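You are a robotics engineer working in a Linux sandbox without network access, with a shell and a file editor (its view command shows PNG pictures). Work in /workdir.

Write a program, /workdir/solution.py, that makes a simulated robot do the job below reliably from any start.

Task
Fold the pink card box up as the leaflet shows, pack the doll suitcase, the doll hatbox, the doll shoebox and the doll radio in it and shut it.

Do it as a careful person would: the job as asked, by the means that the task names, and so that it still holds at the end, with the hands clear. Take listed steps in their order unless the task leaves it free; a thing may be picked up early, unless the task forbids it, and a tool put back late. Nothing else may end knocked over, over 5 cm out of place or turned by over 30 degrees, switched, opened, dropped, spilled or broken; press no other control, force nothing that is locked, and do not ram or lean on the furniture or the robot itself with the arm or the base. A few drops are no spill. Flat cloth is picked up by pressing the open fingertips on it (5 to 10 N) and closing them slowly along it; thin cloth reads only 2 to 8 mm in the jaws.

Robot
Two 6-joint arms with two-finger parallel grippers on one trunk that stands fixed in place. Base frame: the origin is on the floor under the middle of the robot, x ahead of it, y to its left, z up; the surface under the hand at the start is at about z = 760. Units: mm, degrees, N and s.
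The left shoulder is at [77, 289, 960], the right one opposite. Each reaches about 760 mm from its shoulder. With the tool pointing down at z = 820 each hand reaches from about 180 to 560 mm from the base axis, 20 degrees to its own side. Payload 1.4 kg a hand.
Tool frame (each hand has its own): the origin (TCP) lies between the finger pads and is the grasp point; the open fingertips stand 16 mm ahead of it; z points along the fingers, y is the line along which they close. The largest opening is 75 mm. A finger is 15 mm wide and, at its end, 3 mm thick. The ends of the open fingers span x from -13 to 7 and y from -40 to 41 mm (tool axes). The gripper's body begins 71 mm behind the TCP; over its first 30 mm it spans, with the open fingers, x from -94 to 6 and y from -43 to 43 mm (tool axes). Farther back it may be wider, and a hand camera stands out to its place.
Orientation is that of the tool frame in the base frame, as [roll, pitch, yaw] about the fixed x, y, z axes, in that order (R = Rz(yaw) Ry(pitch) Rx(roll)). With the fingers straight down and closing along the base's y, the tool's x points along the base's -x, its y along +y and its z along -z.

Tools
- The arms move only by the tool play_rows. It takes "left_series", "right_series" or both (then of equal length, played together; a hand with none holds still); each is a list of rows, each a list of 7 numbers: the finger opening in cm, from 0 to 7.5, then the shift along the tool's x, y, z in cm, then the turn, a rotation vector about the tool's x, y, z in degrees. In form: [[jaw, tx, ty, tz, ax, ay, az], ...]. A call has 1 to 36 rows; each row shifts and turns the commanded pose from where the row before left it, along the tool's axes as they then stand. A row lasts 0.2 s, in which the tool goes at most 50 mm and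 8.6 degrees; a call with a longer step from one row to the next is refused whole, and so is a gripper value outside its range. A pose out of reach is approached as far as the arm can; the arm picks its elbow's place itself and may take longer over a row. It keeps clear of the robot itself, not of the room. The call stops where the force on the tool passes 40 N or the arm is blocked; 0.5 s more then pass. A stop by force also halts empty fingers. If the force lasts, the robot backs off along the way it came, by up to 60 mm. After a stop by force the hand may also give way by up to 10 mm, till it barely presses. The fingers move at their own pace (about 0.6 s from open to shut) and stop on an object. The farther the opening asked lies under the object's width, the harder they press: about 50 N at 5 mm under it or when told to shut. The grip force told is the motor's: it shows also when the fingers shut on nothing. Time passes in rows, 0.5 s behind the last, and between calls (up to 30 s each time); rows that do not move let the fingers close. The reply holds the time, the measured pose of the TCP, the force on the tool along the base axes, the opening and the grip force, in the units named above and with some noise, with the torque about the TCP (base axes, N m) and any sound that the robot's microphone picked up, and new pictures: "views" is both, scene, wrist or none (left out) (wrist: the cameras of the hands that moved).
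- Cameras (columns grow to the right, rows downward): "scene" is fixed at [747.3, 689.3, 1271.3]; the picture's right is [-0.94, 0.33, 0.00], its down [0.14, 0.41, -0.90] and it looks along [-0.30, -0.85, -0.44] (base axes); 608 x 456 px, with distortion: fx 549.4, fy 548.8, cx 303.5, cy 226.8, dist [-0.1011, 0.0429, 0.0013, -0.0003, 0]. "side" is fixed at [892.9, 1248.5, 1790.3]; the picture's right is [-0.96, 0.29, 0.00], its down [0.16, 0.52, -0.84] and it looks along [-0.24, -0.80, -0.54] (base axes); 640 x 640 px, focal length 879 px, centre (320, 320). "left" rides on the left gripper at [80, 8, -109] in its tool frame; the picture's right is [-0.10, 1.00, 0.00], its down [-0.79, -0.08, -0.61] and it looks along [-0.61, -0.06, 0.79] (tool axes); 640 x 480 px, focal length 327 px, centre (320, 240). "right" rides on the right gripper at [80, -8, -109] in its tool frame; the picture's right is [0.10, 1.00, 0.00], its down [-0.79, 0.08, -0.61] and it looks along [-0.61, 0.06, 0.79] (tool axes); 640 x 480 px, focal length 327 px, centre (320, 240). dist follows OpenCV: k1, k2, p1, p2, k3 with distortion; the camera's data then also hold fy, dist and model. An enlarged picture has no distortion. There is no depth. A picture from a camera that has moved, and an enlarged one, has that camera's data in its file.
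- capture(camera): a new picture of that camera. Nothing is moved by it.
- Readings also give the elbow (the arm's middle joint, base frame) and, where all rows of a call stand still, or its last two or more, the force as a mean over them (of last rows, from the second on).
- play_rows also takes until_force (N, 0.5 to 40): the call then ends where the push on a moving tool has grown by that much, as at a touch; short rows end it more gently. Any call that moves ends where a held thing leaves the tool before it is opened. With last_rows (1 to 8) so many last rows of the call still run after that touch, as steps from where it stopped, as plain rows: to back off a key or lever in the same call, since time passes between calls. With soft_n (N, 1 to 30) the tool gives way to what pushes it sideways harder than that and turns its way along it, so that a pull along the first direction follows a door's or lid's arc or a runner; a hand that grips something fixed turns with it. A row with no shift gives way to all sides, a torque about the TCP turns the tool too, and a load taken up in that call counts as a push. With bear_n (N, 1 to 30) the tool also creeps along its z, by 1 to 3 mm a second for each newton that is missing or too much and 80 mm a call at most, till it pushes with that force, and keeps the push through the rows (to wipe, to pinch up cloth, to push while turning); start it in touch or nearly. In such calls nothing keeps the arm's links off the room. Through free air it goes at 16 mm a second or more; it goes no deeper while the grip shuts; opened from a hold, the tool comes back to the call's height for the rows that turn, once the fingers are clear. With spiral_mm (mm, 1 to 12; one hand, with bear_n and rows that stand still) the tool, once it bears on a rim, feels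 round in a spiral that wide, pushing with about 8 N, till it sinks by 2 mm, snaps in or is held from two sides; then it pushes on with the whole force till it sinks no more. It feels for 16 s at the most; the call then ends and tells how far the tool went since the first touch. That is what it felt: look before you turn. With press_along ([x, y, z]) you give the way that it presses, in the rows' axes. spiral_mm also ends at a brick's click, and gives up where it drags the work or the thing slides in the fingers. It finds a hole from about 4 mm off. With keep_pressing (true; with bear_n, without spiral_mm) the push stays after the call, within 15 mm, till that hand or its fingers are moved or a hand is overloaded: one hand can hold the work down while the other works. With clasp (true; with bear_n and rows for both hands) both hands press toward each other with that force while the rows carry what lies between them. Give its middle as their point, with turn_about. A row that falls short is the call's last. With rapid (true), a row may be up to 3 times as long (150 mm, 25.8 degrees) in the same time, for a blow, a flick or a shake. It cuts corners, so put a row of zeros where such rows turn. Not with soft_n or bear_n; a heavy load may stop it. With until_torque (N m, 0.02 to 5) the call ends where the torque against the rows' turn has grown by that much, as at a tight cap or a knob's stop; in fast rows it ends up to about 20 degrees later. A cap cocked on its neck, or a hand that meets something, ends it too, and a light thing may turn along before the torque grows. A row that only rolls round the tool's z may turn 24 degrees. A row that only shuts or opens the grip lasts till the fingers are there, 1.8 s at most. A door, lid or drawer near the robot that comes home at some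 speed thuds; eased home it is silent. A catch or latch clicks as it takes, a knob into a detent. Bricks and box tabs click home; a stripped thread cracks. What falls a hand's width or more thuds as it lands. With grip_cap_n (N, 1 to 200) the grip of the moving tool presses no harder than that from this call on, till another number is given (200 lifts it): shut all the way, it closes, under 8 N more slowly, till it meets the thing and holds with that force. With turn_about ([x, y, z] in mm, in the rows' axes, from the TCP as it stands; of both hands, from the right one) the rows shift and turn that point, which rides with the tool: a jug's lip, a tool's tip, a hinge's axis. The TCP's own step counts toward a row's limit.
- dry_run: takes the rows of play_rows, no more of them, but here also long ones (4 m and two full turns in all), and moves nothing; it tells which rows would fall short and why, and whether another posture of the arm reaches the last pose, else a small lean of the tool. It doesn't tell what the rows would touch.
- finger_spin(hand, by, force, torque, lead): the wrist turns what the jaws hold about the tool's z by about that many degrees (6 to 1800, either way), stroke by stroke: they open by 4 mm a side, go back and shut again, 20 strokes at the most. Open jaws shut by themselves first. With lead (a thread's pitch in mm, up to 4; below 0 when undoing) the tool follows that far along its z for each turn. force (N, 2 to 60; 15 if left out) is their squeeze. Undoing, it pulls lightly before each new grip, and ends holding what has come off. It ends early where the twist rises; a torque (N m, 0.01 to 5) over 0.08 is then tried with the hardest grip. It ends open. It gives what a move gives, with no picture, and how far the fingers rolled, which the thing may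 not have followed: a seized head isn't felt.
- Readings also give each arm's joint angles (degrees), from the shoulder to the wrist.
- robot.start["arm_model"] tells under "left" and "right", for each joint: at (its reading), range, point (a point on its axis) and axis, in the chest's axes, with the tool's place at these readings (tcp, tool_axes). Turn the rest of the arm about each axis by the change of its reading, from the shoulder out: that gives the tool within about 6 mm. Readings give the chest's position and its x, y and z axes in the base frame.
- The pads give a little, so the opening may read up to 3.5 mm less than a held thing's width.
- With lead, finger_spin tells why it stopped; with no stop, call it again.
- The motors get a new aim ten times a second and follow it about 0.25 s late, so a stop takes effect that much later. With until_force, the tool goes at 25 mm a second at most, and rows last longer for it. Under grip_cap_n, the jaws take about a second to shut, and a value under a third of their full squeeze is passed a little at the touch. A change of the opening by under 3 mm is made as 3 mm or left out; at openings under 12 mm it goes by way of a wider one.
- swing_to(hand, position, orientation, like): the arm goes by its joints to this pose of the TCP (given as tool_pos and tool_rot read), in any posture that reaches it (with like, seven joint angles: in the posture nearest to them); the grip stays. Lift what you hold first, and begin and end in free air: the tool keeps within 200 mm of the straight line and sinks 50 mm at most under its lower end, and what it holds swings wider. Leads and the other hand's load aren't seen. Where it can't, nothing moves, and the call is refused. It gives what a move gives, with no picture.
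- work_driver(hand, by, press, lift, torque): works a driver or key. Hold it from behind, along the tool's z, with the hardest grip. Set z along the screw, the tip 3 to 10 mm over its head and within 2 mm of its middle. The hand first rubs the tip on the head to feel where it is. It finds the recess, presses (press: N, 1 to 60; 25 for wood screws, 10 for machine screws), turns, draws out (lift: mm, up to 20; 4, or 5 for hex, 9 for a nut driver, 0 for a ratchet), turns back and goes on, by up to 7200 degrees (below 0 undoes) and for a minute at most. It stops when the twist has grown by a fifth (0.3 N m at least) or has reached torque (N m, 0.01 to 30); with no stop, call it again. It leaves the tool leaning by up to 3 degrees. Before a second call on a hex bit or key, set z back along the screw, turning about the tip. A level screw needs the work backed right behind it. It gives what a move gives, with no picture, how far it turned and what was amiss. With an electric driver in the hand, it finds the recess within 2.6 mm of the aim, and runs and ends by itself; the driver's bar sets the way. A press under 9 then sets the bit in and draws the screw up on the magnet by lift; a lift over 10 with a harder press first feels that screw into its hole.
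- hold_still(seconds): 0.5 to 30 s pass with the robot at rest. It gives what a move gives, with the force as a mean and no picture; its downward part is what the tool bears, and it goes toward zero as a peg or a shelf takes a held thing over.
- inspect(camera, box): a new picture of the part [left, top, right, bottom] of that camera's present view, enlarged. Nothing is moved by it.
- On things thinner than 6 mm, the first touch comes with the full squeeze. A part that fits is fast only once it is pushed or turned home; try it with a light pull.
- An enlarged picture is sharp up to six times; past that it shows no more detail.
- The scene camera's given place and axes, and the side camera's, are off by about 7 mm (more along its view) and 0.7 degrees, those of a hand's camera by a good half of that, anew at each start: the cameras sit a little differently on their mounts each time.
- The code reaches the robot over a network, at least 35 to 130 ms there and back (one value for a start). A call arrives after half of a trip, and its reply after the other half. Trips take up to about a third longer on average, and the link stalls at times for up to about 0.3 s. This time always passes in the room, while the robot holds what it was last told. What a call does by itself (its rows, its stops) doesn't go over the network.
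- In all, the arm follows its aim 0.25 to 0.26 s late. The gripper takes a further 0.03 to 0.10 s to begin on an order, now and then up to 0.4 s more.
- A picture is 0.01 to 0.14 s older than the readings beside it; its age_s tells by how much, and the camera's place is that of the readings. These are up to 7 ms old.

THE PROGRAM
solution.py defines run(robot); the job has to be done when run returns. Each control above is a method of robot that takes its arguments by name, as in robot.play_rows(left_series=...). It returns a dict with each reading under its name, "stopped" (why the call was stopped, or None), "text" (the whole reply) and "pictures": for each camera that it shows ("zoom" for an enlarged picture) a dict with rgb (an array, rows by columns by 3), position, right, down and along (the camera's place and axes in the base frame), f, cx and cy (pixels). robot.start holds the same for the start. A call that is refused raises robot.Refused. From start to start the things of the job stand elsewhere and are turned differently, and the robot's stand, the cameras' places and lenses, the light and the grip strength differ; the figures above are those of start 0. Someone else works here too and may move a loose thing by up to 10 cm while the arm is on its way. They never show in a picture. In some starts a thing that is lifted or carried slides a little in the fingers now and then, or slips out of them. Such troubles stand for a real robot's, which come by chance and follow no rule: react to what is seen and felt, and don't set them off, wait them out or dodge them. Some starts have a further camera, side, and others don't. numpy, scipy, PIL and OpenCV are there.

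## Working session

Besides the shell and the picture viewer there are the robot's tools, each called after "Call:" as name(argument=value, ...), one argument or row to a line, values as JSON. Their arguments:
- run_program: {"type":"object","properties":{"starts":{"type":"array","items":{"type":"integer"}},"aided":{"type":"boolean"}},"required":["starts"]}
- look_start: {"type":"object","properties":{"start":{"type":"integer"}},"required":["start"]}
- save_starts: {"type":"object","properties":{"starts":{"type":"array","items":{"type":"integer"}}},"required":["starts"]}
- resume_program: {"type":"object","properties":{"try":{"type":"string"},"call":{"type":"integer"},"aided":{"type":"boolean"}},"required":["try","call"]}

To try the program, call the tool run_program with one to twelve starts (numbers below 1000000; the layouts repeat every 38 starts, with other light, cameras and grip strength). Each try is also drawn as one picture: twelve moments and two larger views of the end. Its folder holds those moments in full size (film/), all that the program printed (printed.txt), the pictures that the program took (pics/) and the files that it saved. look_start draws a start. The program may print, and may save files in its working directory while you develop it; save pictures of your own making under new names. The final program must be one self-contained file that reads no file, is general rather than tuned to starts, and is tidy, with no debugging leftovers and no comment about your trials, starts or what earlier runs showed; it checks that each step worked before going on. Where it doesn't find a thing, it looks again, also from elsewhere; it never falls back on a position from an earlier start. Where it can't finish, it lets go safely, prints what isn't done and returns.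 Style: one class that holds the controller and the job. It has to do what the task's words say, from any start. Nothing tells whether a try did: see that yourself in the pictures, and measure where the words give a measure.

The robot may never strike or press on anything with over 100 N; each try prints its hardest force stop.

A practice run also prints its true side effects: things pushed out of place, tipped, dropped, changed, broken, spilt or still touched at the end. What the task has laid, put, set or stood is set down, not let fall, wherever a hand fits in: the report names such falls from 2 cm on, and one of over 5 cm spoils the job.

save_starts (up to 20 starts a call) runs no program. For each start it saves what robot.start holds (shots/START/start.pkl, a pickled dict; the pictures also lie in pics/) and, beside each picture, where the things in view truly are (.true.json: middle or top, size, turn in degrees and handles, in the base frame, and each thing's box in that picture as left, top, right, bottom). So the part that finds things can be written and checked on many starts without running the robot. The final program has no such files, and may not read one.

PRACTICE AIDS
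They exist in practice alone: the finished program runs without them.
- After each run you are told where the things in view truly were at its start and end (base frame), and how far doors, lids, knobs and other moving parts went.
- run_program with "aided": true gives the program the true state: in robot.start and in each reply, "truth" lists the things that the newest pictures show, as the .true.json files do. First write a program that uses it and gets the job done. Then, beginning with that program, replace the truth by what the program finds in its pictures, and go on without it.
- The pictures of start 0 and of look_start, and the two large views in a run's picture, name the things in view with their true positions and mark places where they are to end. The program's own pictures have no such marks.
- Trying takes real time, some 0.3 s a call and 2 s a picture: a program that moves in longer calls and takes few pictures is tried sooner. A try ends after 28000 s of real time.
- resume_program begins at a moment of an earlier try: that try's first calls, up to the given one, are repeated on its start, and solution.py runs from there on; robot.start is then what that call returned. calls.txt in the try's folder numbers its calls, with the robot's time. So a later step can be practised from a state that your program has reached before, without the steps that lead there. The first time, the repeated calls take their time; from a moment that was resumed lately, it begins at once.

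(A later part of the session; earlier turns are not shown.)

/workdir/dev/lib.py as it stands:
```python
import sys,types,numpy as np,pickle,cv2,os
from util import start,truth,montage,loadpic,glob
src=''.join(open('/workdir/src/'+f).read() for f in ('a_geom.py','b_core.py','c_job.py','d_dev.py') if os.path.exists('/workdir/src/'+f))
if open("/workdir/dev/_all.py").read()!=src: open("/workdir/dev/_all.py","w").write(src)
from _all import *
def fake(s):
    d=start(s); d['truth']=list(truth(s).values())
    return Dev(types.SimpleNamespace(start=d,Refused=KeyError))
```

```bash
cd /workdir; cat dev/lg.py; cat dev/lk.py; cat src/d_dev.py; cd dev; python lg.py 076 1 840 1100 | cut -c1-260
```

```text
"""lg.py RUN START [from-call [to-call]] : show a log; lg.py RUN : summary"""
import sys,glob,re
run=sys.argv[1]
if len(sys.argv)>2:
    lo=int(sys.argv[3]) if len(sys.argv)>3 else 0; hi=int(sys.argv[4]) if len(sys.argv)>4 else 9999; call=0
    for l in open(glob.glob(f'/workdir/runs/{run}*_start{sys.argv[2]}/log.txt')[0]):
        m=re.match(r' *(?:ADVANCE call |!! )?(\d+) ',l)
        if m: call=int(m[1])
        if lo<=call<=hi:
            l=re.sub(r'(-?\d+\.\d*)',lambda m:str(round(float(m[1]))),l.rstrip()); l=re.sub(r' +',' ',l).replace('[ ','[').replace(' ]',']').replace('array','')
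            if not l.startswith('ADVANCE'): print(re.sub(r' t=\d+/\d+','',l)[:170])
else:
    for f in sorted(sum((glob.glob(f'/workdir/runs/{r}*_start*/log.txt') for r in run.split(',')),[])):
        o=[]; ang={}; cur=None
        def close():
            if cur: o.append(f"{cur[0]}@{cur[1]}" + (f"={ang.get(cur[0],0)}" if cur[0] in ang else ''))
        for l in open(f):
            for n,v in re.findall(r'(\w+)=(-?\d+)',l): ang[n]=v
            if l.startswith('ADVANCE'): close(); cur=None; call=l.split()[2]
            elif 'STEP' in l: cur=(l.split()[1],call)
            elif 'slide from' in l: cur=('>'+l.split()[-1],call)
            elif l.startswith('TROUBLE'): close(); cur=None; o.append('!('+l[8:48].strip()+')')
            elif 'passed its limit' in l: o.append('!STOP')
        close(); print(f.split('/')[-2],' '.join(o),'t',ang.get('t'))
from lib import *
import sys
def folder(run,s): return glob.glob(f'/workdir/runs/{run}*_start{s}')[0]
def load(path):
    d=pickle.load(open(path,'rb'))
    for p in d['pics']:
        p['rgb']=cv2.imdecode(p['rgb'],1); p['image']=np.float32(cv2.GaussianBlur(p['rgb'].astype(np.float32),(0,0),.6)/d['white'][p['name']])
    return d
_c=None
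def job(d):
    global _c
    if _c is None: _c=BoxJob(types.SimpleNamespace(start=start(0)))
    c=_c; c.x=d['x'].copy(); c.P=d['P'].copy(); c.random=np.random.default_rng(0); c.items=dict(d.get('items',{})); return c
def overlay(c,p,x=None,z=1.3):
    x=c.x if x is None else x
    im=cv2.resize(p['rgb'],None,fx=z,fy=z,interpolation=cv2.INTER_CUBIC); axes,eye=c.camera(p,x); fr=panel_frames(x[CREASES])
    def px(P):
        s=(P-eye)@axes; return np.int32(((project(p,s)+.5)*z-.5)*8),s[...,2]>20
    for k,n in enumerate(NAMES):
        o=PANELS[n][3]; o=np.concatenate([np.linspace(a,b,int(np.linalg.norm(b-a)/4)+2) for a,b in zip(o,np.roll(o,-1,0))])
        P=np.c_[o,0*o[:,0]+1.5]@fr[0][k].T+fr[1][k]; u,ok=px(P); ok&=~card_between(fr,eye,P,np.full(len(P),k),.98)
        for a in u[ok]: cv2.circle(im,a.tolist(),6,(0,255,0),-1,cv2.LINE_AA,3)
    for h in SIDE:
        pl,t=c.tool(h,p['joints'][h],x)
        for side in (1,-1):
            F=finger_points(side,p['openings'][h])@t.T+pl; u,ok=px(F)
            if ok.all():
                for j in (0,3): cv2.polylines(im,[np.ascontiguousarray(u[:,j])],False,(255,255,0),1,cv2.LINE_AA,3)
    return im
if __name__=='__main__':
    d=load(f'{folder(sys.argv[1],sys.argv[2])}/look{int(sys.argv[3]):03d}.pkl'); c=job(d)
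    if len(sys.argv)>4: c.x[CREASES]=d['true']
    print(d['who'],d['names'],'true',d['true'].round(),'sd',np.sqrt(np.diag(c.P))[[0,1,2]].round(2))
    for h in SIDE: print(h,c.x[ARM[h]].round(1))
    montage([cv2.resize(overlay(c,p,z=720/p['rgb'].shape[1]),(720,540)) for p in d['pics']],2,'/workdir/m1.png')


import pickle, time, os, inspect, traceback
np.set_printoptions(precision=1, suppress=True, linewidth=220)
TRUE = {'front': 'front wall', 'top': 'wall top', 'inner': 'inner wall', 'back': 'back wall', 'lid': 'lid', 'flap': 'lid flap',
        'sideR': 'right side', 'sideL': 'left side', 'earR': 'right front ear', 'earL': 'left front ear',
        'rearR': 'right back ear', 'rearL': 'left back ear', 'wingR': 'right lid wing', 'wingL': 'left lid wing'}
T0 = time.time()


def slim(p):
    return {k: (cv2.imencode('.png', v)[1] if k == 'rgb' else v) for k, v in p.items() if k != 'image'}


class Spy:
    def __init__(self, robot, job):
        self.robot, self.job, self.start, self.Refused = robot, job, robot.start, robot.Refused

    def __getattr__(self, name):
        def call(**k):
            r = getattr(self.robot, name)(**k); j = self.job
            j.calls += 1
            if name != 'dry_run': j.take_truth(r)
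            if name == 'play_rows':
                ex = [l for l in r['text'].split('\n') if l and not l.startswith(('t:', 'left_', 'right_', 'chest', 'stops so far')) and 'joints allow' not in l]
                if ex: j.say('   !!', j.calls, [e[:130] for e in ex], loud=False)
            return r
        return call


class Dev(BoxJob):
    record, quiet = True, True

    def __init__(self, robot):
        self.tr, self.calls, self.looks, self.shown = {}, 0, 0, {}
        super().__init__(Spy(robot, self))
        self.take_truth(robot.start)

    def say(self, *a, loud=False):
        with open('log.txt', 'a') as f: print(*a, file=f)
        if loud or not self.quiet: print(*a)

    def trace(self, *a):
        self.say('     ', *a)

    def take_truth(self, reply):
        self.fresh = {t['name'].replace('pink card box', '').strip(): t for t in reply.get('truth', [])}
        self.tr.update(self.fresh)

    def ta(self):
        out = []
        for n, m in TRUE.items():
            if m in self.tr and abs(self.tr[m]['now'] - self.shown.get(n, 0)) > .9:
                self.shown[n] = self.tr[m]['now']; out.append(f"{n}={self.shown[n]:.0f}")
        if '' in self.tr and abs(self.tb() - self.shown.get('box', 0)).max() > 1.5:
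            self.shown['box'] = self.tb(); out.append(f'box {self.tb()}')
        return ' '.join(out)

    def tb(self):
        t = self.tr['']; return np.array([*t['centre'][:2], t['yaw']])

    def true_angles(self):
        return np.array([self.tr[TRUE[n]]['now'] if TRUE.get(n) in self.tr else self.angle(n) for n in NAMES])

    def status(self, hand, tag='', tip=(0, 0, 15)):
        p, R = self.tool(hand); g, G = self.tool(hand, self.goal[hand])
        F = self.box_frame()[0].T @ np.array(self.reply[hand + '_contact_force'])
        self.say(f'{self.calls:3d} {tag} tip', p + R @ tip, 'err', p + R @ tip - g - G @ tip, 'F', F, 'w', self.opening(hand), self.ta(), f"t={self.reply['t']:.0f}/{time.time() - T0:.0f}")

    def follow(self, hand, places, axes=None, jaws=None, forces=0., tip=(0, 0, 15), step=4):
        who = inspect.stack()[1].function
        try: super().follow(hand, places, axes, jaws, forces, tip, step)
        finally: self.status(hand, hand[0] + ' ' + who, tip)

    def choose(self, moves, busy=None):
        t = time.time(); r = super().choose(moves, busy); h, m, q, hold = r
        if inspect.stack()[1].function != 'can':
            self.say('   chose', h, 'q', q[1], f'lean {acos(-m.axes[1][2, 2]):.0f}', 'at', m.places[1], 'hold', hold and (hold.places[1], round(acos(-hold.axes[1][2, 2]))), f'{time.time() - t:.0f}s')
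        return r

    def update(self, pictures, names, others):
        self.looks += 1
        if self.record:
            pickle.dump(dict(x=self.x, P=self.P, names=names, others=others, items=self.items, clicks=self.clicks, pics=[slim(p) for p in pictures], true=self.true_angles(), tb=self.tb() if '' in self.tr else None, white=self.white,
                             who=[f.function for f in inspect.stack()[2:4]], calls=self.calls), open(f'look{self.looks:03d}.pkl', 'wb'))
        if not hasattr(self, 'tb0') and '' in self.tr: self.tb0 = self.x[BOX] - self.tb()
        quality, doubtful = super().update(pictures, names, others)
        wrong = [f'{n}:{a:.0f}/{b:.0f}' for n, a, b in zip(NAMES, self.angles(), self.true_angles()) if abs(a - b) > 4 or n in names]
        self.say(f'   look {self.looks} n{len(pictures)} q{100 * quality:.0f}', doubtful or '', 'off', (self.x[BOX] - self.tb() - self.tb0 + 180) % 360 - 180 if '' in self.tr else self.x[BOX], *wrong, self.ta())
        return quality, doubtful

    def fit_item(self, name, views, pose, reach=45):
        ok = super().fit_item(name, views, pose, reach); t = self.tr.get('doll ' + name)
        if t and name in self.items and self.table is not None:
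            self.say('   item', name, ok, self.items[name], 'off', self.items[name][:2] - t['centre'][:2], round((self.items[name][2] - t['yaw'] + 90) % 180 - 90), 'z', t['centre'][2], 'tilt', t.get('tilt'))
            if self.record and len(views) == 1: pickle.dump(dict(x=self.x, P=self.P, pics=[slim(views[0].picture)], white=self.white, name=name, pose=pose, t=t, items=self.items), open(f'spot{self.calls:03d}.pkl', 'wb'))
        return ok

    def settle(self, poses, pictures):
        if self.record: pickle.dump(dict(x=self.x, P=self.P, poses=poses, pics=[slim(p) for p in pictures], white=self.white, tb=self.tb() if '' in self.tr else None), open('survey.pkl', 'wb'))
        super().settle(poses, pictures)
        if '' in self.tr: self.say('   settled off', (self.x[BOX] - self.tb() + 180) % 360 - 180)

    def slide(self, poses):
        self.say('   slide from', self.x[BOX], 'to', poses[-1], 'in', len(poses)); super().slide(poses)

    def advance(self, groups):
        self.save(f'at{self.calls:03d}.pkl')
        self.say(f'ADVANCE call {self.calls}', [s.name for s in groups[0]])
        try: super().advance(groups)
        except Trouble as e: self.say('TROUBLE', e); raise

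    def save(self, name):
        if not self.record: return
        keep = {k: getattr(self, k) for k in ('x', 'P', 'aim', 'goal', 'jaw', 'items', 'calls', 'tr', 'force', 'hold', 'tb0', 'white', 'clicks', 'looks', 'fallen') if hasattr(self, k)}
        pickle.dump(keep, open(name, 'wb'))
        if not os.path.exists('room.pkl'):
            pickle.dump(dict(field=np.float16(self.field), table=self.table, fixed={n: slim(p) | dict(rgb=p['rgb']) for n, p in self.fixed.items()}), open('room.pkl', 'wb'))

    def vantage(self, names, pictures):
        self.say('   vantage', names); return super().vantage(names, pictures)

    def load(self, folder, call):
        self.__dict__.update(pickle.load(open(f'{folder}/at{call:03d}.pkl', 'rb'))); self.__dict__.update(pickle.load(open(f'{folder}/room.pkl', 'rb')))
        self.field = np.float32(self.field); self.take_truth(self.reply); self.look_around = lambda: None

    def go(self):
        try: self.work()
        except Exception: print(traceback.format_exc()[-900:])
        print(f"t={self.reply['t']:.0f} real {time.time() - T0:.0f} cpu {time.process_time():.0f}")
841 r carry tip [-99 -187 81] err [0 1 3] F [0 0 0] w 74
 item radio True [495 35 -42 4] off [-2 -7] -4 z 772 tilt 0
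844 r carry tip [-100 -185 78] err [0 2 1] F [-1 -1 -1] w 74
846 r lead tip [-107 -193 36] err [0 1 2] F [3 2 0] w 74
 miss [0 -1 -2]
848 r lead tip [-112 -197 12] err [-1 1 4] F [2 2 1] w 74
 miss [1 0 -2]
851 r carry tip [-99 -183 73] err [1 4 -5] F [-3 -2 -1] w 52
 look 51 n4 q33 off [3 -2 1]
859 r set_down tip [32 -40 14] err [0 -4 3] F [-1 0 2] w 52
862 r set_down tip [34 -36 80] err [2 0 2] F [-1 0 -1] w 64
 item radio True [356 -123 1078 4] off [0 -4] -2 z 771 tilt 0
 STEP lid
 STEP lid
 STEP lid
 slide from [388 -163 901] to [351 -251 1091] in 17
 chose right q [35 17 130 30 83 -51] lean 7 at [96 3 35] hold None 0s
 look 52 n4 q34 off [3 -2 1]
871 r take tip [98 3 20] err [2 1 0] F [-1 0 2] w 36
876 r slide tip [-55 71 20] err [0 2 0] F [-2 0 1] w 2 box [350 -247 10]
879 r let_go tip [93 5 66] err [-2 -1 1] F [0 0 -1] w 36
 look 53 n4 q38 off [5 -2 1]
 STEP lid
 chose left q [32 23 125 4 54 58] lean 44 at [0 246 86] hold (([22 , -77 , 64]), 48) 1s
 look 54 n4 q38 off [5 -2 1]
893 r lead tip [18 -68 61] err [-2 -2 1] F [0 1 1] w 0
 miss [2 2 -1]
895 r pin tip [20 -71 48] err [-1 -5 -1] F [-1 -2 15] w 0
897 l shut_lid tip [4 234 78] err [1 -1 4] F [-2 2 1] w 0
901 l shut_lid tip [6 19 83] err [2 3 -1] F [1 -2 3] w 0 back=91 lid=58
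 look 55 n2 q21 off [5 -2 0] back:90/91 lid:58/58
TROUBLE the box doesn't look as it should
905 l withdraw tip [1 19 87] err [0 0 3] F [0 1 1] w 0 lid=56
907 l withdraw tip [4 36 161] err [0 1 -4] F [-1 0 -1] w 0 lid=39
909 r withdraw tip [25 -69 56] err [-1 1 5] F [-1 1 0] w 0
911 r withdraw tip [17 -87 135] err [-2 0 2] F [0 1 -1] w 0 back=75
 look 56 n4 q45 off [5 -2 0] back:75/75 lid:39/39
 STEP lid
 chose left q [48 43 68 37 66 78] lean 38 at [7 65 164] hold (([25 , -76, 64]), 48) 1s
 look 57 n4 q15 off [5 -3 1] back:75/68 back=68 lid=37
TROUBLE the box doesn't look as it should
927 r withdraw tip [22 -65 87] err [-2 0 1] F [2 -1 -2] w 0
929 r withdraw tip [16 -86 166] err [-3 -2 3] F [0 0 -1] w 0
 look 58 n4 q43 off [5 -3 0] back:68/68 lid:38/37
 STEP lid
 STEP lid
 STEP lid
 slide from [351 -256 1091] to [349 -256 1441] in 1
 chose right q [-3 23 119 36 89 -9] lean 1 at [-19 -69 43] hold None 0s
 look 59 n4 q43 off [5 -3 1]
941 r take tip [-22 -71 30] err [-4 -2 2] F [1 0 1] w 36
944 r slide tip [-35 -68 30] err [-3 -3 2] F [0 -1 1] w 9 inner=100 lid=35 box [350 -252 0]
947 r let_go tip [-22 -72 75] err [-3 -3 2] F [1 0 -1] w 36 top=80 inner=99
 look 60 n4 q43 off [4 -4 1]
 STEP lid
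 STEP lid
 STEP lid
 slide from [350 -261 1441] to [380 -205 1761] in 4
 chose right q [-6 10 144 -8 86 0] lean 34 at [37 -69 43] hold None 0s
 look 61 n4 q5 off [4 -3 1] back:67/48 back=48
TROUBLE the box doesn't look as it should
961 r withdraw tip [13 -71 71] err [-2 0 1] F [0 1 -1] w 36
964 r withdraw tip [-3 -74 155] err [-2 -2 3] F [0 0 -1] w 54 lid=28
 look 62 n4 q43 off [5 -3 1]
 STEP lid
 STEP lid
 STEP lid
 slide from [351 -261 1441] to [363 -224 1791] in 2
 chose right q [7 34 103 40 84 -79] lean 6 at [96 -24 35] hold None 0s
 look 63 n4 q46 off [5 -4 1]
976 r take tip [92 -24 23] err [-4 -2 3] F [0 -1 1] w 36
979 r slide tip [100 -6 24] err [-3 -3 4] F [-1 -1 0] w 2 box [360 -219 -10]
982 r let_go tip [92 -32 66] err [-3 -4 1] F [0 1 -1] w 36
 look 64 n4 q41 off [4 -4 1]
 STEP lid
 chose left q [31 41 81 38 35 24] lean 57 at [-13 165 153] hold (([17 , -73, 65]), 48) 1s
 look 65 n4 q46 off [3 -5 1]
998 r lead tip [17 -69 61] err [-5 -2 1] F [-1 0 1] w 0
 miss [5 2 -1]
1000 r lead tip [25 -69 62] err [-2 -4 3] F [-1 0 0] w 0
 miss [-2 2 -2]
1002 r lead tip [20 -66 60] err [-4 -2 2] F [1 -1 0] w 0
 miss [2 -1 0]
1004 r pin tip [21 -68 48] err [-6 -3 -1] F [0 -1 16] w 0
1006 l shut_lid tip [-9 150 149] err [0 -1 5] F [1 1 0] w 0
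1010 l shut_lid tip [-9 18 81] err [0 2 -2] F [1 -1 3] w 0 back=91 lid=62
 look 66 n2 q17 ['back', 'lid'] off [3 -5 1] back:90/91 lid:60/62
TROUBLE the box doesn't look as it should
1014 l withdraw tip [-15 18 86] err [-1 -1 5] F [2 0 0] w 0 lid=58
1016 l withdraw tip [-9 40 157] err [3 2 -3] F [-1 0 0] w 0 lid=42
1018 r withdraw tip [20 -65 57] err [0 -1 4] F [1 -1 -1] w 0
1020 r withdraw tip [10 -84 138] err [-2 -2 4] F [0 1 -2] w 0 back=74
 look 67 n4 q44 off [2 -6 1] back:73/74 lid:43/42
 STEP suitcase
 STEP suitcase
 STEP suitcase
TROUBLE the box has no place where the arms reach it
1026 r withdraw tip [8 -84 139] err [-3 -1 1] F [1 -1 -1] w 0
1028 r withdraw tip [-4 -104 218] err [-4 -3 2] F [0 0 -1] w 0
 look 68 n4 q43 off [4 -3 1]
 STEP lid
 chose left q [54 25 108 -7 101 84] lean 55 at [-1 65 162] hold (([9, -76, 64]), 50) 1s
 look 69 n4 q5 off [4 -2 1] back:73/49 back=49
TROUBLE the box doesn't look as it should
 look 70 n4 q46 off [4 -2 1] back:64/49 lid:43/42
 STEP lid
 STEP lid
 chose left q [44 28 97 16 47 -94] lean 54 at [6 92 161] hold (([0, -73, 66]), 39) 1s
 RESYNC left [0 0 -1 0 0 0] [1, 0, -1]
 RESYNC None [0 0 -1 -1 0 0] [2, -1, -1]
 look 71 n4 q30 off [3 -3 1] back:63/49 lid=44 flap=48
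1059 r lead tip [-5 -70 63] err [-4 -3 3] F [0 1 2] w 0
 miss [4 3 -3]
1061 r lead tip [1 -67 60] err [-2 -3 3] F [-1 1 1] w 0
 miss [-2 0 0]
1063 r pin tip [-3 -68 50] err [-4 -4 1] F [-1 -1 16] w 0
1065 l shut_lid tip [11 72 176] err [9 -6 22] F [0 0 4] w 0 lid=48
1067 l shut_lid tip [3 -7 158] err [1 -22 75] F [-5 9 16] w 0 lid=60 flap=50 earR=91 earL=91
 look 72 n2 q24 ['back', 'lid'] off [-1 -21 2] back:68/49 lid:64/60 flap:46/50
TROUBLE the box doesn't look as it should
1071 r withdraw tip [-3 -48 57] err [-2 1 4] F [2 1 -1] w 0 lid=59 earR=90 earL=90 wingL=98 box [364 -225 -11]
1073 r withdraw tip [-8 -66 140] err [-3 -3 4] F [1 1 0] w 0 back=74 wingR=95
 look 73 n3 q49 off [5 -5 0] back:69/75 lid:65/58 flap:46/50
 STEP lid
 STEP lid
 STEP lid
 chose left q [46 53 56 42 42 -95] lean 53 at [29 40 137] hold (([-22, -73, 65]), 47) 1s
 RESYNC left [0 -1 0 -1 0 0] [1, 0, -1]
 RESYNC None [0 -1 -1 0 0 0] [1, 0, -2]
 look 74 n3 q-15 off [6 -2 0] back:69/75 lid:65/36 flap:46/69 lid=36 flap=69 wingL=97
TROUBLE the box doesn't look as it should
1086 r withdraw tip [-33 -72 90] err [-1 -2 1] F [1 -1 -1] w 0
1088 r withdraw tip [-28 -91 170] err [-3 -3 4] F [0 0 -1] w 0 back=42
 look 75 n3 q32 off [6 -3 0] back:49/42 lid:24/36 flap:46/69
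 STEP lid
 chose left q [46 15 118 -7 92 32] lean 55 at [-13 163 158] hold (([-33, -75, 63]), 50) 1s
 look 76 n3 q33 off [4 -1 1] back:49/42 lid:24/29 flap:46/52 lid=29 flap=52 rearL=93
```

```bash
cd /workdir/dev; python lk.py 076 1 55; cp /workdir/m1.png /workdir/m2.png; python lk.py 076 33 $(python lg.py 076 33 1040 1070 | grep -o "look [0-9]*" | tail -1 | cut -d' ' -f2); python lg.py 076 33 1040 1200 | grep -v "lead\|miss\|withdraw"
```

```text
['shut_lid', 'advance'] ['back', 'lid'] true [ 0. 90. 80. 99. 91. 58. 46. 92. 90. 94. 96. 91. 90. 92. 97.] sd [2.1 2.1 0.1]
left [ -0.9   1.   -1.    0.7   0.   -3.8   0.5   1.4  -4.3   0.5   0.6  -0.4  -7.3 -13.6  -5.6   0.3  -1.1]
right [ 0.6  0.6 -0.3  0.6  0.3 -4.2  2.5 -5.1 -1.  -0.  -0.2  0.   3.  -8.1 -0.2 -0.1 -0.4]
['confirm', 'arrange'] [] true [ 0. 90. 80. 99. 34. -0. 55. 91. 90. 92. 91. 91. 90. 93. 92.] sd [2.  2.  0.1]
left [ 0.7  0.5 -0.3 -0.2  1.9 -2.1 -4.8 -0.6 -3.5 -0.4  0.4  0.1 -0.1 -1.8 -1.4  0.1 -0.6]
right [-0.1  0.8 -0.4 -0.8  0.8 -0.8 -1.7  5.  -0.1 -0.1 -0.1  0.4 -4.9  1.9 -1.8 -0.1 -0.9]
1041 l set_down tip [42 33 8] err [1 0 -1] F [1 -2 1] w 52
1044 l set_down tip [41 33 73] err [0 0 -5] F [-1 2 0] w 64
 item radio True [308 -152 722 4] off [1 0] 0 z 771 tilt 0
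 STEP lid
 STEP lid
 STEP lid
 slide from [338 -110 558] to [338 -56 558] in 3
 chose right q [42 38 96 48 89 25] lean 1 at [7 -69 43] hold None 0s
 look 60 n4 q29 off [0 0 0]
1055 r take tip [8 -69 27] err [1 0 -1] F [-1 0 0] w 36
1058 r slide tip [-9 -123 28] err [0 -2 0] F [-2 -2 0] w 9 box [336 -53 -162]
1061 r let_go tip [8 -70 72] err [1 0 0] F [-1 0 -2] w 36
 look 61 n4 q29 off [0 1 0]
 STEP lid
 chose right q [-12 25 108 45 73 53] lean 16 at [9 246 92] hold (([-10, -77, 64]), 49) 1s
 look 62 n4 q36 off [0 1 0]
1079 l pin tip [-9 -69 46] err [4 -1 -4] F [1 -2 15] w 0
1081 r shut_lid tip [7 237 78] err [0 0 0] F [0 1 1] w 0
1085 r shut_lid tip [9 15 81] err [2 0 -2] F [0 -1 4] w 0 back=91 lid=62
 look 63 n2 q13 ['lid'] off [1 2 0] back:91/91 lid:93/62
TROUBLE the box doesn't look as it should
 look 64 n3 q11 ['lid'] off [1 2 0] back:90/91 lid:90/62 flap:55/32
 look 65 n7 q1 off [7 -11 1] back:90/91 lid:95/34 flap:55/32 lid=34 box [312 -51 -168]
 look 66 n13 q11 off [5 -9 2] back:90/49 lid:94/34 flap:55/32 back=49
 look 67 n21 q18 off [8 -13 6] back:90/49 lid:96/34 flap:55/32
 look 68 n3 q25 off [0 2 -1] back:48/49 lid:36/34 flap:55/32
 look 69 n7 q25 off [0 2 -1] back:62/49 lid:14/34 flap:55/32
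 look 70 n13 q21 off [2 -6 -1] back:87/49 lid:99/34 flap:55/32
```

View /workdir/m2.png

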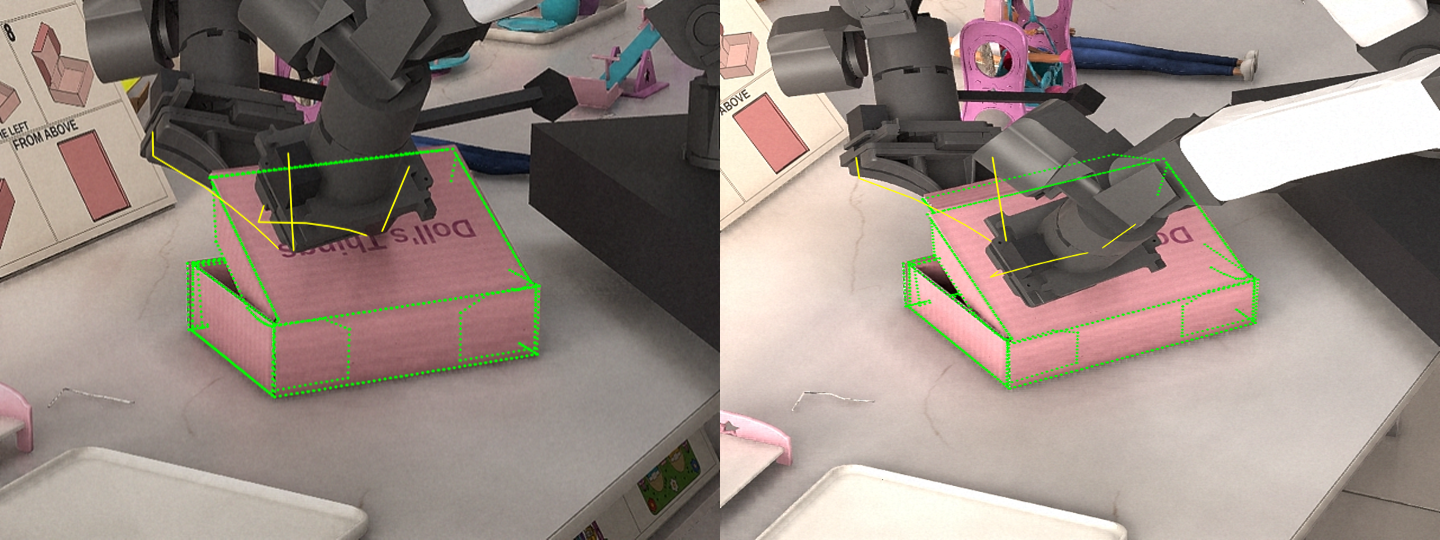

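View /workdir/m1.png

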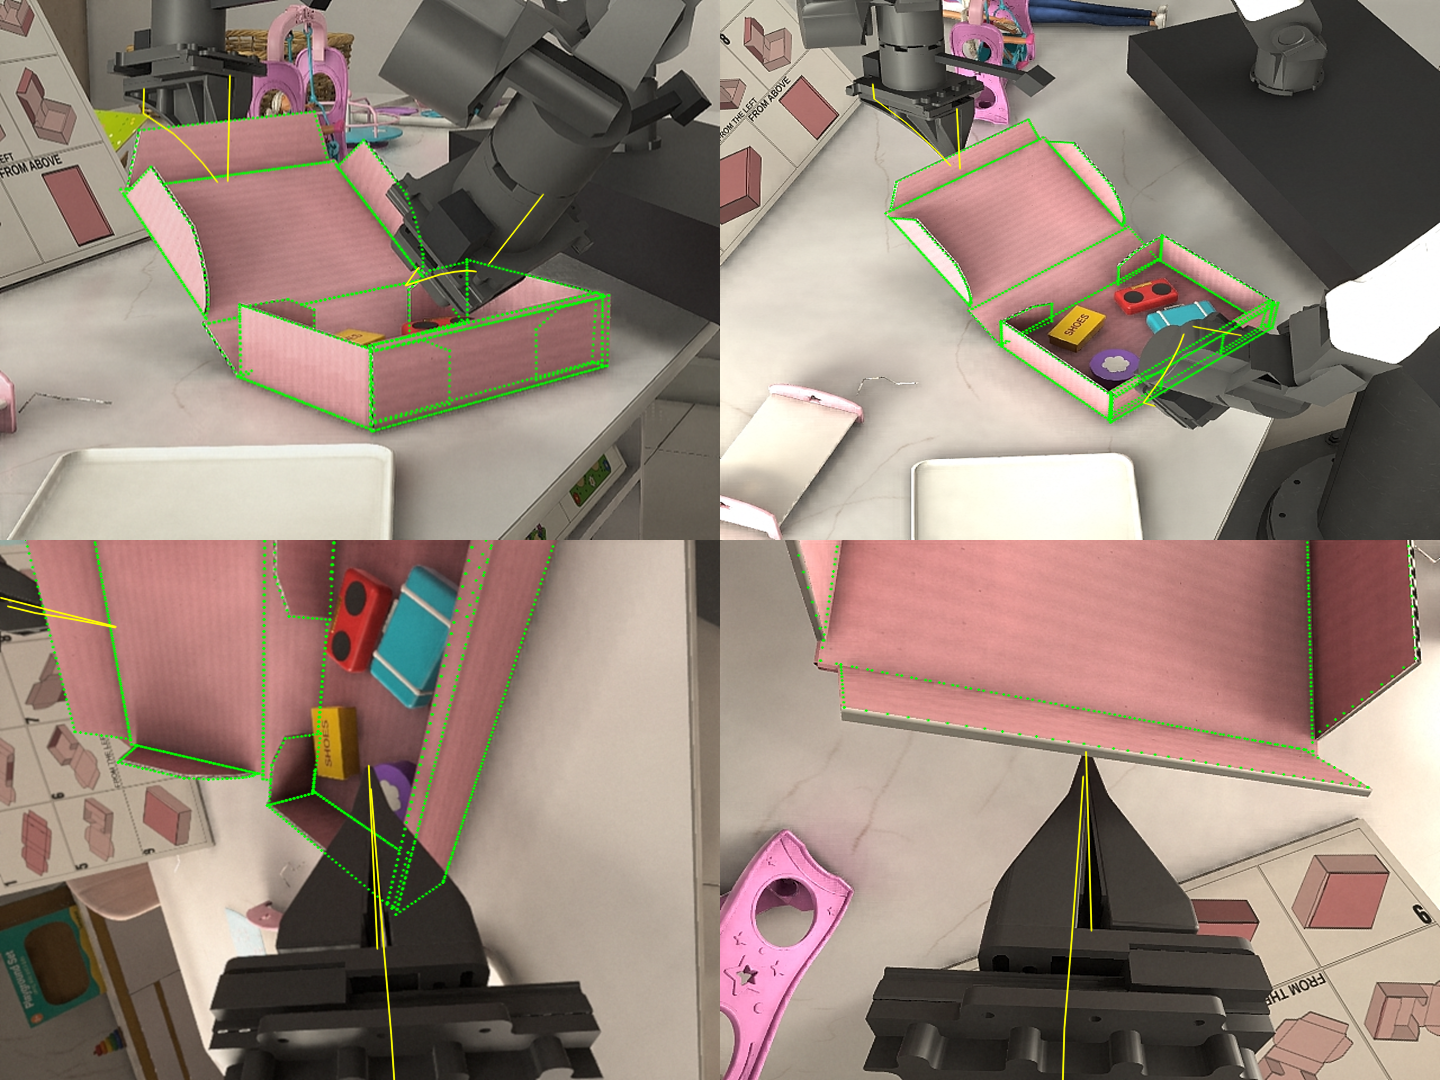

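```bash
cd /workdir; sed -n 196,372p src/a_geom.py; sed -n 135,178p src/b_core.py; sed -n 282,392p src/b_core.py; cat dev/upd.py dev/upds.py
```

```text
# ---------------------------------------------------------------- the box

def box_panels():
    """name: parent, a point on the crease, its direction, the outline (anticlockwise), its cut edges."""
    def mirror(outline):
        return [(-x, y) for x, y in outline][::-1]

    def both(half):
        return half + mirror(half)

    panels = {
        'base': (None, (0, 0), (1, 0), both([(96.5, -71.5), (96.5, 71.5)]), []),
        'front': ('base', (0, -71.5), (-1, 0), both([(98, -119.5), (98, -71.5)]), [0, 2]),
        'top': ('front', (0, -119.5), (-1, 0), both([(93.5, -126.4), (93.5, -119.5)]), []),
        'inner': ('top', (0, -126.4), (-1, 0), both([(90.4, -172.9), (93.5, -126.4)]), [0, 2]),
        'back': ('base', (0, 71.5), (1, 0), both([(96.3, 71.5), (96.3, 119.5)]), [0, 2]),
        'lid': ('back', (0, 119.5), (1, 0), both([(92, 119.5), (92, 253.2)]), []),
        'flap': ('lid', (0, 253.2), (1, 0), both([(87, 253.2), (75.3, 293.5)]), [0, 1, 2])}
    for tag, s in (('R', 1), ('L', -1)):
        for name, parent, point, axis, outline, cuts in (
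                ('side', 'base', (96.5, 0), (0, -1), [(96.5, -68.3), (144.6, -68.3), (144.6, 68.3), (96.5, 68.3)], [1]),
                ('ear', 'side' + tag, (0, -68.3), (-1, 0),
                 [(99.6, -68.3), (99.6, -128.3), (132.8, -128.3), (142.9, -108), (142.9, -68.3)], [0, 1, 2, 3]),
                ('rear', 'side' + tag, (0, 68.3), (1, 0),
                 [(99.6, 68.3), (142.9, 68.3), (142.9, 104), (132.8, 124), (99.6, 124)], [1, 2, 3, 4]),
                ('wing', 'lid', (92, 0), (0, -1),
                 [(92, 125), (99, 126), (107, 131), (115.5, 141), (124, 153), (132, 170), (132, 231.4), (92, 247)],
                 [1, 2, 3, 4, 5, 6])):
            if s < 0:
                outline, cuts = mirror(outline), [(len(outline) - 2 - i) % len(outline) for i in cuts]
            panels[name + tag] = (parent, (s * point[0], point[1]), (axis[0], s * axis[1]), outline, cuts)
    return {name: (parent, np.array([*point, 1.5]), np.array([*axis, 0.]), np.array(outline, float), cuts)
            for name, (parent, point, axis, outline, cuts) in panels.items()}


PANELS = box_panels()
NAMES = list(PANELS)
NUMBER = {name: k for k, name in enumerate(NAMES)}
SWINGS = np.array([(-45, 175) if 'ear' in name else (0, 96 if name in ('front', 'back', 'lid') else 120) for name in NAMES])
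TORQUE = 190.0  # N mm that it takes to fold a long crease
MIDDLE, RIM = ((-60, -55), (60, 55)), ((-40, -67), (40, -66.5))
# A panel's width, the stretch of its edge where it is pushed, and where the box is then held down.
STROKES = {'sideL': (48.1, (-40, 40), MIDDLE), 'sideR': (48.1, (-40, 40), MIDDLE), 'flap': (40.3, (-40, 40), ((-45, 135), (45, 190))),
           'wingL': (40, (182, 220), ((-25, 150), (70, 225))), 'wingR': (40, (182, 220), ((-70, 150), (25, 225)))}
# Where a wall that stands is gripped: between two points of the flat blank, and the way in from its edge.
GRIPS = {'sideL': ([(-130, -35, 1.5), (-130, 48, 1.5)], X), 'sideR': ([(130, -35, 1.5), (130, 48, 1.5)], -X),
         'wingL': ([(-117, 168, 1.5), (-117, 205, 1.5)], X), 'wingR': ([(117, 168, 1.5), (117, 205, 1.5)], -X),
         'front': ([(-70, -113, 4), (70, -113, 4)], Y)}
# Where a panel is held down, and by which walls the rest of the blank is then tipped up.
TIPPING = {'front': (((-22, -92), (22, -83)), ('sideL', 'sideR')),
           'sideL': (((-116, -30), (-107, 30)), ('sideR',)), 'sideR': (((107, -30), (116, 30)), ('sideL',)),
           'wingL': (((-109, 182), (-102, 212)), ('sideR', 'wingR')), 'wingR': (((102, 182), (109, 212)), ('sideL', 'wingL')),
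           'flap': (((-25, 263), (25, 270)), ('sideL', 'sideR', 'wingL', 'wingR'))}


def carriers(name):
    """The panels whose creases move this one."""
    return [name] + carriers(PANELS[name][0]) if PANELS[name][0] else []


CARRIED = np.array([[other in carriers(name) for other in NAMES] for name in NAMES])


def panel_frames(angles):
    """Turn and shift that take each panel from the flat blank to its place in the box frame."""
    turns = np.moveaxis(turn(np.array([panel[2] for panel in PANELS.values()]) * np.asarray(angles)[..., None]), -3, 0)
    axes, shifts = [turns[0]], [0 * turns[0, ..., 0]]
    for k, (parent, point, *_) in list(enumerate(PANELS.values()))[1:]:
        axes.append(axes[NUMBER[parent]] @ turns[k])
        shifts.append(apply(axes[NUMBER[parent]], point - turns[k] @ point) + shifts[NUMBER[parent]])
    return np.stack(axes, -3), np.stack(shifts, -2)


def edge_samples(step=4):
    """Rows [panel, x, y, outward x, outward y] along the blank's cut edges."""
    rows = []
    for k, (name, (_, _, _, outline, cuts)) in enumerate(PANELS.items()):
        edges = [(outline[i], outline[(i + 1) % len(outline)]) for i in cuts]
        if name == 'base':
            for x0, x1 in ((34.5, 71.1), (-71.1, -34.5)):
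                edges += [((x0, -62.8), (x1, -62.8)), ((x1, -67.5), (x0, -67.5))]
        if name == 'inner':
            edges += [((x0, y), (x1, y)) for x0, x1, y in ((-90.4, -71, -172.9), (-68, -38, -175.7), (-35, 35, -172.9),
                                                           (38, 68, -175.7), (71, 90.4, -172.9))]
        for a, b in np.array(edges, float).reshape(-1, 2, 2):
            count, along = max(1, int(np.linalg.norm(b - a) / step)), unit(b - a)
            rows += [[k, *(a + (b - a) * (i + .5) / count), along[1], -along[0]] for i in range(count)]
    return np.array(rows)


EDGES = edge_samples()


def outside(name, flat):
    """How far points of the flat blank lie outside a panel's outline (below zero: inside)."""
    outline = PANELS[name][3]
    along = unit(np.roll(outline, -1, 0) - outline)
    normals = np.c_[along[:, 1], -along[:, 0]]
    return (flat[..., :2] @ normals.T - (outline * normals).sum(1)).max(-1)


def card_samples(step=18):
    """Rows [panel, x, y] spread over the blank."""
    rows = []
    for k, (name, (*_, outline, _)) in enumerate(PANELS.items()):
        lines = [np.linspace(low, high, int((high - low) / step) + 2) for low, high in zip(outline.min(0), outline.max(0))]
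        grid = np.array(list(product(*lines)))
        rows += [[k, *point] for point in (*grid[outside(name, grid) < .1], *outline)]
    return np.unique(rows, axis=0)


CARD = card_samples()


def card_points(frames):
    k = CARD[:, 0].astype(int)
    return apply(frames[0][..., k, :, :], np.c_[CARD[:, 1:], 0 * k + 1.5]) + frames[1][..., k, :]


def tilted(frames, angle):
    """The panels' frames when the box rides on its front edge."""
    swing, edge = about(X, angle), -73 * Y
    return swing @ frames[0], (frames[1] - edge) @ swing.T + edge


def panel_gap(frames, name, points):
    """Distance of points of the box frame from a panel."""
    k = NUMBER[name]
    flat = (points - frames[1][k]) @ frames[0][k]
    beside, above = outside(name, flat), abs(flat[..., 2] - 1.5) - 1.5
    return np.hypot(np.maximum(beside, 0), np.maximum(above, 0)) + np.minimum(np.maximum(beside, above), 0)


def card_between(frames, eye, points, own, upto=.995):
    """Whether the ray from the eye to each point meets a panel other than its own. Frames and eye may be stacks."""
    met, rays = np.zeros(points.shape[:-1], bool), points - eye[..., None, :]
    for k, name in enumerate(NAMES):
        turns = frames[0][..., k, :, :]
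        start, ray = (eye - frames[1][..., k, :])[..., None, :] @ turns, rays @ turns
        share = (1.5 - start[..., 2]) / np.where(abs(ray[..., 2]) < 1e-9, 1e-9, ray[..., 2])
        x, y = (start[..., i] + share * ray[..., i] for i in (0, 1))
        (left, near), (right, far) = PANELS[name][3].min(0), PANELS[name][3].max(0)
        close = (x > left) & (x < right) & (y > near) & (y < far) & (share > 0) & (share < upto) & (own != k)
        met[close] |= outside(name, np.c_[x[close], y[close]]) < 0
    return met


# ---------------------------------------------------------------- the things to pack

# name: size and hue
ITEMS = {'suitcase': ((60, 42, 18), 180), 'hatbox': ((44, 44, 18), 275), 'shoebox': ((50, 30, 18), 48), 'radio': ((52, 30, 17), 0)}
STOWAGE = np.array([[-84, -54], [84, 62]])  # the part of the box's bottom that its wings and flap leave free


def item_outline(name):
    """Points around an item's foot and top, from the middle of its foot."""
    angles = np.arange(0, 360, 15)
    ring = np.c_[cos(angles), sin(angles)]
    ring = ring if name == 'hatbox' else ring / abs(ring).max(1, keepdims=True)
    return np.array([[*point, z] for point in ring / 2 for z in (0, 1)]) * ITEMS[name][0]


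def item_points(name, pose):
    """An item's outline in the base frame. Its pose is x, y, yaw and the height of its foot over the table."""
    return in_room(pose[None], item_outline(name))[0] + pose[3] * Z


# ---------------------------------------------------------------- the room

CELL, CORNER, CELLS = 5, np.array([0, -800, TABLE]), np.array([220, 290, 80])
GROUND = np.stack(np.meshgrid(*map(np.arange, CELLS[:2]), 0, indexing='ij'), -1)[:, :, 0] * CELL + CORNER
LEVELS = (0, 12, 25, 45, 70, 100, 140, 190, 250, 330)
BEAM, MAST = np.array([[-120, -435, 792], [178, 435, 862]]), 45
AFAR = np.min([np.linalg.norm(GROUND - arm_foot(hand), axis=-1) for hand in SIDE], 0)  # from the nearer arm's foot

    # ------------------------------------------------------------ seeing

    def shoot(self, name, box=None):
        if box is None:
            return self.develop(name, self.robot.capture(camera=name)['pictures'][name])
        return self.develop(name, self.robot.inspect(camera=name, box=[int(v) for v in box])['pictures']['zoom'])

    def develop(self, name, picture):
        image = cv2.GaussianBlur(picture['rgb'].astype(np.float32), (0, 0), .6)
        if name not in self.white:
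            self.white[name] = white_of(image)
        return dict(picture, name=name, image=np.float32(image / self.white[name]), told=told_camera(picture),
                    joints={hand: self.reading(hand) for hand in SIDE},
                    openings={hand: self.opening(hand) for hand in SIDE})

    def arm_mask(self, picture, x):
        """The pixels that the arms may cover."""
        axes, eye = self.camera(picture, x)
        mask = np.zeros(picture['rgb'].shape[:2], np.uint8)
        for hand in SIDE:
            q, opening = picture['joints'][hand], picture['openings'][hand]
            place, tool = self.tool(hand, q, x)
            own = hand == picture['name']
            for side in (1, -1):
                seen = (finger_points(side, opening) @ tool.T + place - eye) @ axes
                for piece in np.concatenate([seen[:-1], seen[1:]], 1):
                    if piece[:, 2].min() > 10:
                        cv2.fillConvexPoly(mask, cv2.convexHull(np.int32(project(picture, piece))), 1)
            centres, radii = self.arm_balls(hand, q, opening)
            for centre, radius in zip((centres - eye) @ axes, radii):
                if radius > 0 and centre[2] > 2 * radius and not (own and radius > 15):
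                    cv2.circle(mask, np.int32(project(picture, centre)).tolist(),
                               int(1.3 * radius * picture['f'] / centre[2]), 1, -1)
        return cv2.dilate(mask, np.ones((9, 9), np.uint8))

    def view(self, picture):
        """A picture with its camera in the base frame, the pixels that the arms leave free and those of the card."""
        (axes, eye), (box, origin) = self.camera(picture, self.x), self.box_frame()
        view = SimpleNamespace(picture=picture, image=picture['image'], axes=box @ axes, eye=origin + box @ eye,
                               free=self.arm_mask(picture, self.x) == 0)
        return varied(view, card=grown(silhouette(view, card_points(self.shape()) @ box.T + origin, CARD[:, 0]), 3))

    def card_cover(self, views, pose, angles):
        return cover(views, in_room(np.array([pose]), card_points(panel_frames(angles)))[0], CARD[:, 0])
        self.table = inside((bare | (grown(card, 5) > 0)) & (heights == 0))

    def edge_marks(self, picture, x, reach, mask):
        """Finds the card's cut edges near where the estimate x puts them."""
        *found, seen = edge_pixels(picture, *self.camera(picture, x), panel_frames(x[CREASES]), EDGES, mask == 0)
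        if not seen.any():
            return None
        k, (flat, at, along, across) = EDGES[seen, 0].astype(int), (part[seen] for part in found)
        steps = np.arange(-reach - 4, reach + 4.01, .5)
        grid = at[:, None] + steps[:, None] * across[:, None]
        colour = sum(sample(picture['image'], grid + j * along[:, None]) for j in (-1, 0, 1)) / 3
        pink = colour[..., 0] - colour[..., 1]
        fall, inside = pink[:, 6:-10] - pink[:, 10:-6], pink[:, 2:-14]
        good = (inside > .14 * colour[:, 2:-14, 0]) & (inside > 14) & \
               (np.minimum(pink[:, 11:-5], pink[:, 13:-3]) < .72 * inside) & (sample(mask, grid)[:, 12:-4] == 0)
        score = np.where(good, fall / np.maximum(inside, 1), 0)
        peak = (score >= np.roll(score, 1, 1)) & (score > np.roll(score, -1, 1)) & (score > .16)
        peak[:, [0, -1]] = False
        weight = np.where(peak, np.minimum(score, .4) * np.exp(-.5 * (steps[8:-8] / (.8 * reach)) ** 2), 0)
        found, best = weight.max(1) > 0, np.clip(weight.argmax(1), 1, fall.shape[1] - 2)
        a, b, c = (fall[np.arange(len(k)), best + j] for j in (-1, 0, 1))
        offset = steps[8:-8][best] + .5 * np.clip(.5 * (a - c) / np.minimum(a - 2 * b + c, -1e-6), -1, 1)
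        return dict(panel=k[found], flat=flat[found], across=across[found], sought=k,
                    pixel=(at + offset[:, None] * across)[found])

    def edge_misses(self, picture, x, marks):
        """How far the estimate x misses the marks, in pixels, and how that changes with x."""
        axes, eye = self.camera(picture, x)
        turns, shifts = panel_frames(x[CREASES])
        k = marks['panel']
        points = apply(turns[k], marks['flat']) + shifts[k]

        def miss(p):
            return ((project(picture, (p - eye) @ axes) - marks['pixel']) * marks['across']).sum(1)

        misses = miss(points)
        slope = np.stack([miss(points + .01 * e) - misses for e in (X, Y, Z)], 1) / .01
        by_camera = -np.c_[slope, np.radians(np.cross(points - eye, slope))]
        name = picture['name']
        free = np.r_[BOX, ARM[name], PLAY] if name in SIDE else np.r_[BOX, FIXED[name]]
        J = np.zeros((len(k), len(x)))
        for i in free:
            moved_axes, moved_eye = self.camera(picture, x + .01 * (np.arange(len(x)) == i))
            change = moved_axes @ axes.T
            J[:, i] = by_camera @ np.r_[moved_eye - eye, np.degrees(change[[2, 0, 1], [1, 2, 0]])] / .01
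        for j, (_, point, axis, *_) in enumerate(PANELS.values()):
            swing = np.cross(turns[j] @ axis, points - turns[j] @ point - shifts[j])
            J[:, CREASES[j]] = np.radians((slope * swing).sum(1)) * CARRIED[k, j]
        return misses, J

    def fit(self, picture, x, reaches, mask):
        """Fits the estimate to a picture, beginning at x. Gives a score, the estimate, its information and the marks."""
        known = np.linalg.inv(self.P)
        for reach in reaches:
            marks = self.edge_marks(picture, x, reach, mask)
            if marks is None or len(marks['panel']) < 8:
                return -np.inf, x, known, None
            misses, J = self.edge_misses(picture, x, marks)
            for scale in np.maximum(.6, reach / np.array([3, 5, 7, 9])):
                weight = .25 / (1 + (misses / scale) ** 2) ** 2 / scale ** 2
                information = known + J.T * weight @ J
                step = -np.linalg.solve(information, J.T @ (weight * misses) + known @ (x - self.x))
                x, misses = x + step, misses + J @ step
        marks['misses'] = misses
        return np.exp(-misses ** 2).sum() - (x - self.x) @ known @ (x - self.x), x, information, marks

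    def study(self, picture, tries=1):
        """Takes a picture's edges into the estimate, and tells how well they fit."""
        self.forget(PLAY, PLAY_SPREAD)
        self.x[PLAY] = 0
        mask = self.arm_mask(picture, self.x)
        starts = [self.x] + list(self.random.multivariate_normal(self.x, self.P * .6, tries - 1))
        reaches = (20, 12, 6, 3, 3) if tries > 1 else (10, 6, 3, 3)
        score, x, information, marks = max((self.fit(picture, x, reaches, mask) for x in starts), key=lambda fit: fit[0])
        if marks is not None:
            self.x, self.P = x, np.linalg.inv(information)
        return score

    def study_fingers(self, hand, pictures):
        """The open fingertips, which stay dark in all of a hand's own pictures, tell where its camera sits."""
        pictures = [picture for picture in pictures if picture['name'] == hand]
        bright = np.sort([picture['rgb'].max(2) for picture in pictures], 0)[-2]
        for side in (1, -1):
            def pixel(x):
                axes, place = self.mount(hand, x)
                return project(pictures[0], ([7, side * (pictures[0]['openings'][hand] / 2 + 1.3), 13.2] - place) @ axes)

            tip = fingertip(bright, pixel(0 * self.x) + [0, 4])
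            if tip is not None:
                self.measure(lambda x: pixel(x) - tip, ARM[hand][6:12], .5)

    def measure(self, miss, free, spread):
        """Takes a measurement into the estimate, unless it is too unlikely."""
        misses = np.atleast_1d(miss(self.x))
        J = np.zeros((len(misses), len(self.x)))
        for i in free:
            J[:, i] = (miss(self.x + .01 * (np.arange(len(self.x)) == i)) - misses) / .01
        expected = J @ self.P @ J.T + spread ** 2 * np.eye(len(misses))
        if misses @ np.linalg.solve(expected, misses) > 12 + 2 * len(misses):
            return False
        gain = self.P @ J.T @ np.linalg.inv(expected)
        self.x, self.P = self.x - gain @ misses, self.P - gain @ expected @ gain.T
        return True

    def forget(self, which, spread):
        self.P[which], self.P[:, which] = 0, 0
        self.P[which, which] = np.square(spread)

    def doubt(self, which, spread):
        self.P[which, which] += np.square(spread)

"""upd.py [noside] [K=V ...] : run the real update through recorded runs"""
import os; os.environ['OMP_NUM_THREADS']=os.environ['OPENBLAS_NUM_THREADS']='1'
from lk import *
import _all,time
from multiprocessing import Pool
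cv2.setNumThreads(1)
for a in sys.argv[1:]:
    if '=' in a: k,v=a.split('='); setattr(_all,k,eval(v))
RUNS=getattr(_all,'RUNS','060 064 072').split()
def ats(f):
    return sorted((int(os.path.basename(g)[2:-4]),g) for g in glob.glob(f+'/at*.pkl'))
def prep(f,path,A):
    d=load(path); c=job(d); g=[g for n,g in A if n<=d['calls']]
    if g: at=pickle.load(open(g[-1],'rb')); c.items=dict(at['items'])
    c.clicks=2*int(abs(d['true'][2:4]-[81,98.5]).max()<2.5); c.hold=None
    if 'side' not in sys.argv: d['pics']=[p for p in d['pics'] if p['name']!='side']
    def loaded(p):
        if p['name'] not in SIDE: return False
        z=c.tool(p['name'],p['joints'][p['name']])[0][2]; return z<25 or (p['openings'][p['name']]<1.5 and d['who'][0]=='shut_lid')
    d['pics']=[p for p in d['pics'] if not loaded(p)]
    return d,c
def one(f):
    out=[]; A=ats(f); mine=None
    for path in sorted(glob.glob(f+'/look*.pkl'))[:getattr(_all,'MOST',45)]:
        d,c=prep(f,path,A)
        if d['tb'] is None or d['true'][[8,9,12,13]].min()<-30 and d['who'][0]=='fold_flat' and d['true'][[7,11]].max()>100: continue
        if '072_start34' in f and int(path[-7:-4])>22: break
        if mine is None: off=d['x'][BOX]-d['tb']
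        names=[n for n in d['names']]
        if c.clicks and 'inner' in names: c.x[CREASES]=c.angles(front=90,top=81,inner=99); mine=last=d['true']
        if mine is not None:
            keep=np.array([n not in names for n in NAMES]); c.x[CREASES]=np.where(keep&(abs(mine-last)<10),mine,c.x[CREASES]); 
        prior=c.x.copy(); t=time.time(); fast=('front','top','inner','earL','earR','sideL','sideR')*(c.clicks>1); names=[n for n in names if n not in fast]; _,db=c.update(d['pics'],names,[] if d['who'][0]=='confirm' else [n for n in NAMES[1:] if n not in fast]); mine=c.x[CREASES].copy(); last=d['true']
        wrap=lambda v:(v+180)%360-180
        out.append(dict(f=f.split('/')[-1],n=int(path[-7:-4]),who=d['who'][0],names=names,true=d['true'],prior=prior[CREASES],est=mine,box=wrap(c.x[BOX]-d['tb']-off),box0=wrap(prior[BOX]-d['tb']-off),
                        margins=c.margins,db=db,q=c.quality,t=time.time()-t,sd=np.sqrt(np.diag(c.P))[CREASES],clicks=c.clicks))
    return out
if __name__=='__main__':
    F=[f for r in RUNS for f in sorted(glob.glob(f'/workdir/runs/{r}_start*')) if '064_start9' not in f]
    with Pool(2) as p: R=sum(p.map(one,F,1),[])
    pickle.dump(R,open('/tmp/upd.pkl','wb'))
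from lib import *
R=pickle.load(open('/tmp/upd.pkl','rb')); v='v' in sys.argv
print(len(R),'time',np.mean([r['t'] for r in R]).round(2))
b=np.array([np.hypot(*r['box'][:2]) for r in R]); b0=np.array([np.hypot(*r['box0'][:2]) for r in R]); q=np.array([r['q'] for r in R])
print('box err pct',np.percentile(b,[50,90,97]).round(1),'>7:',(b>7).sum(),'moved',(b0>7).sum(),'quality good',np.percentile(q[b<7],[0,2,10,50]).round(2))
for r,e in zip(R,b):
    if e>7 and v: print('  BOX',r['f'],r['n'],r['who'],r['box0'].round(),r['box'].round(),round(r['q'],2))
E=[];DB=[];bad=[];un=[]
for r in R:
    for k,n in enumerate(NAMES):
        e=r['est'][k]-r['true'][k]
        if n in r['names']:
            E.append(abs(e))
            DB.append(n in r['db'])
            if abs(e)>7 and n not in r['db'] and r['q']>.25: bad.append(f"  {r['f']} {r['n']} {n} true {r['true'][k]:.0f} prior {r['prior'][k]:.0f} est {r['est'][k]:.0f} m {r['margins'].get(n,0):.1f} sd {r['sd'][k]:.1f}")
        elif abs(e)>10 and np.hypot(*r['box'][:2])<7: un.append(f"  un {r['f']} {r['n']} {n} true {r['true'][k]:.0f} prior {r['prior'][k]:.0f} est {r['est'][k]:.0f} m {r['margins'].get(n,0):.1f}")
print('named',len(E),np.percentile(E,[50,80,90]).round(1),'doubtful',sum(DB),'sure but bad',len(bad),'unnamed bad',len(un))
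if v: print('\n'.join(bad+un[:40]))
```

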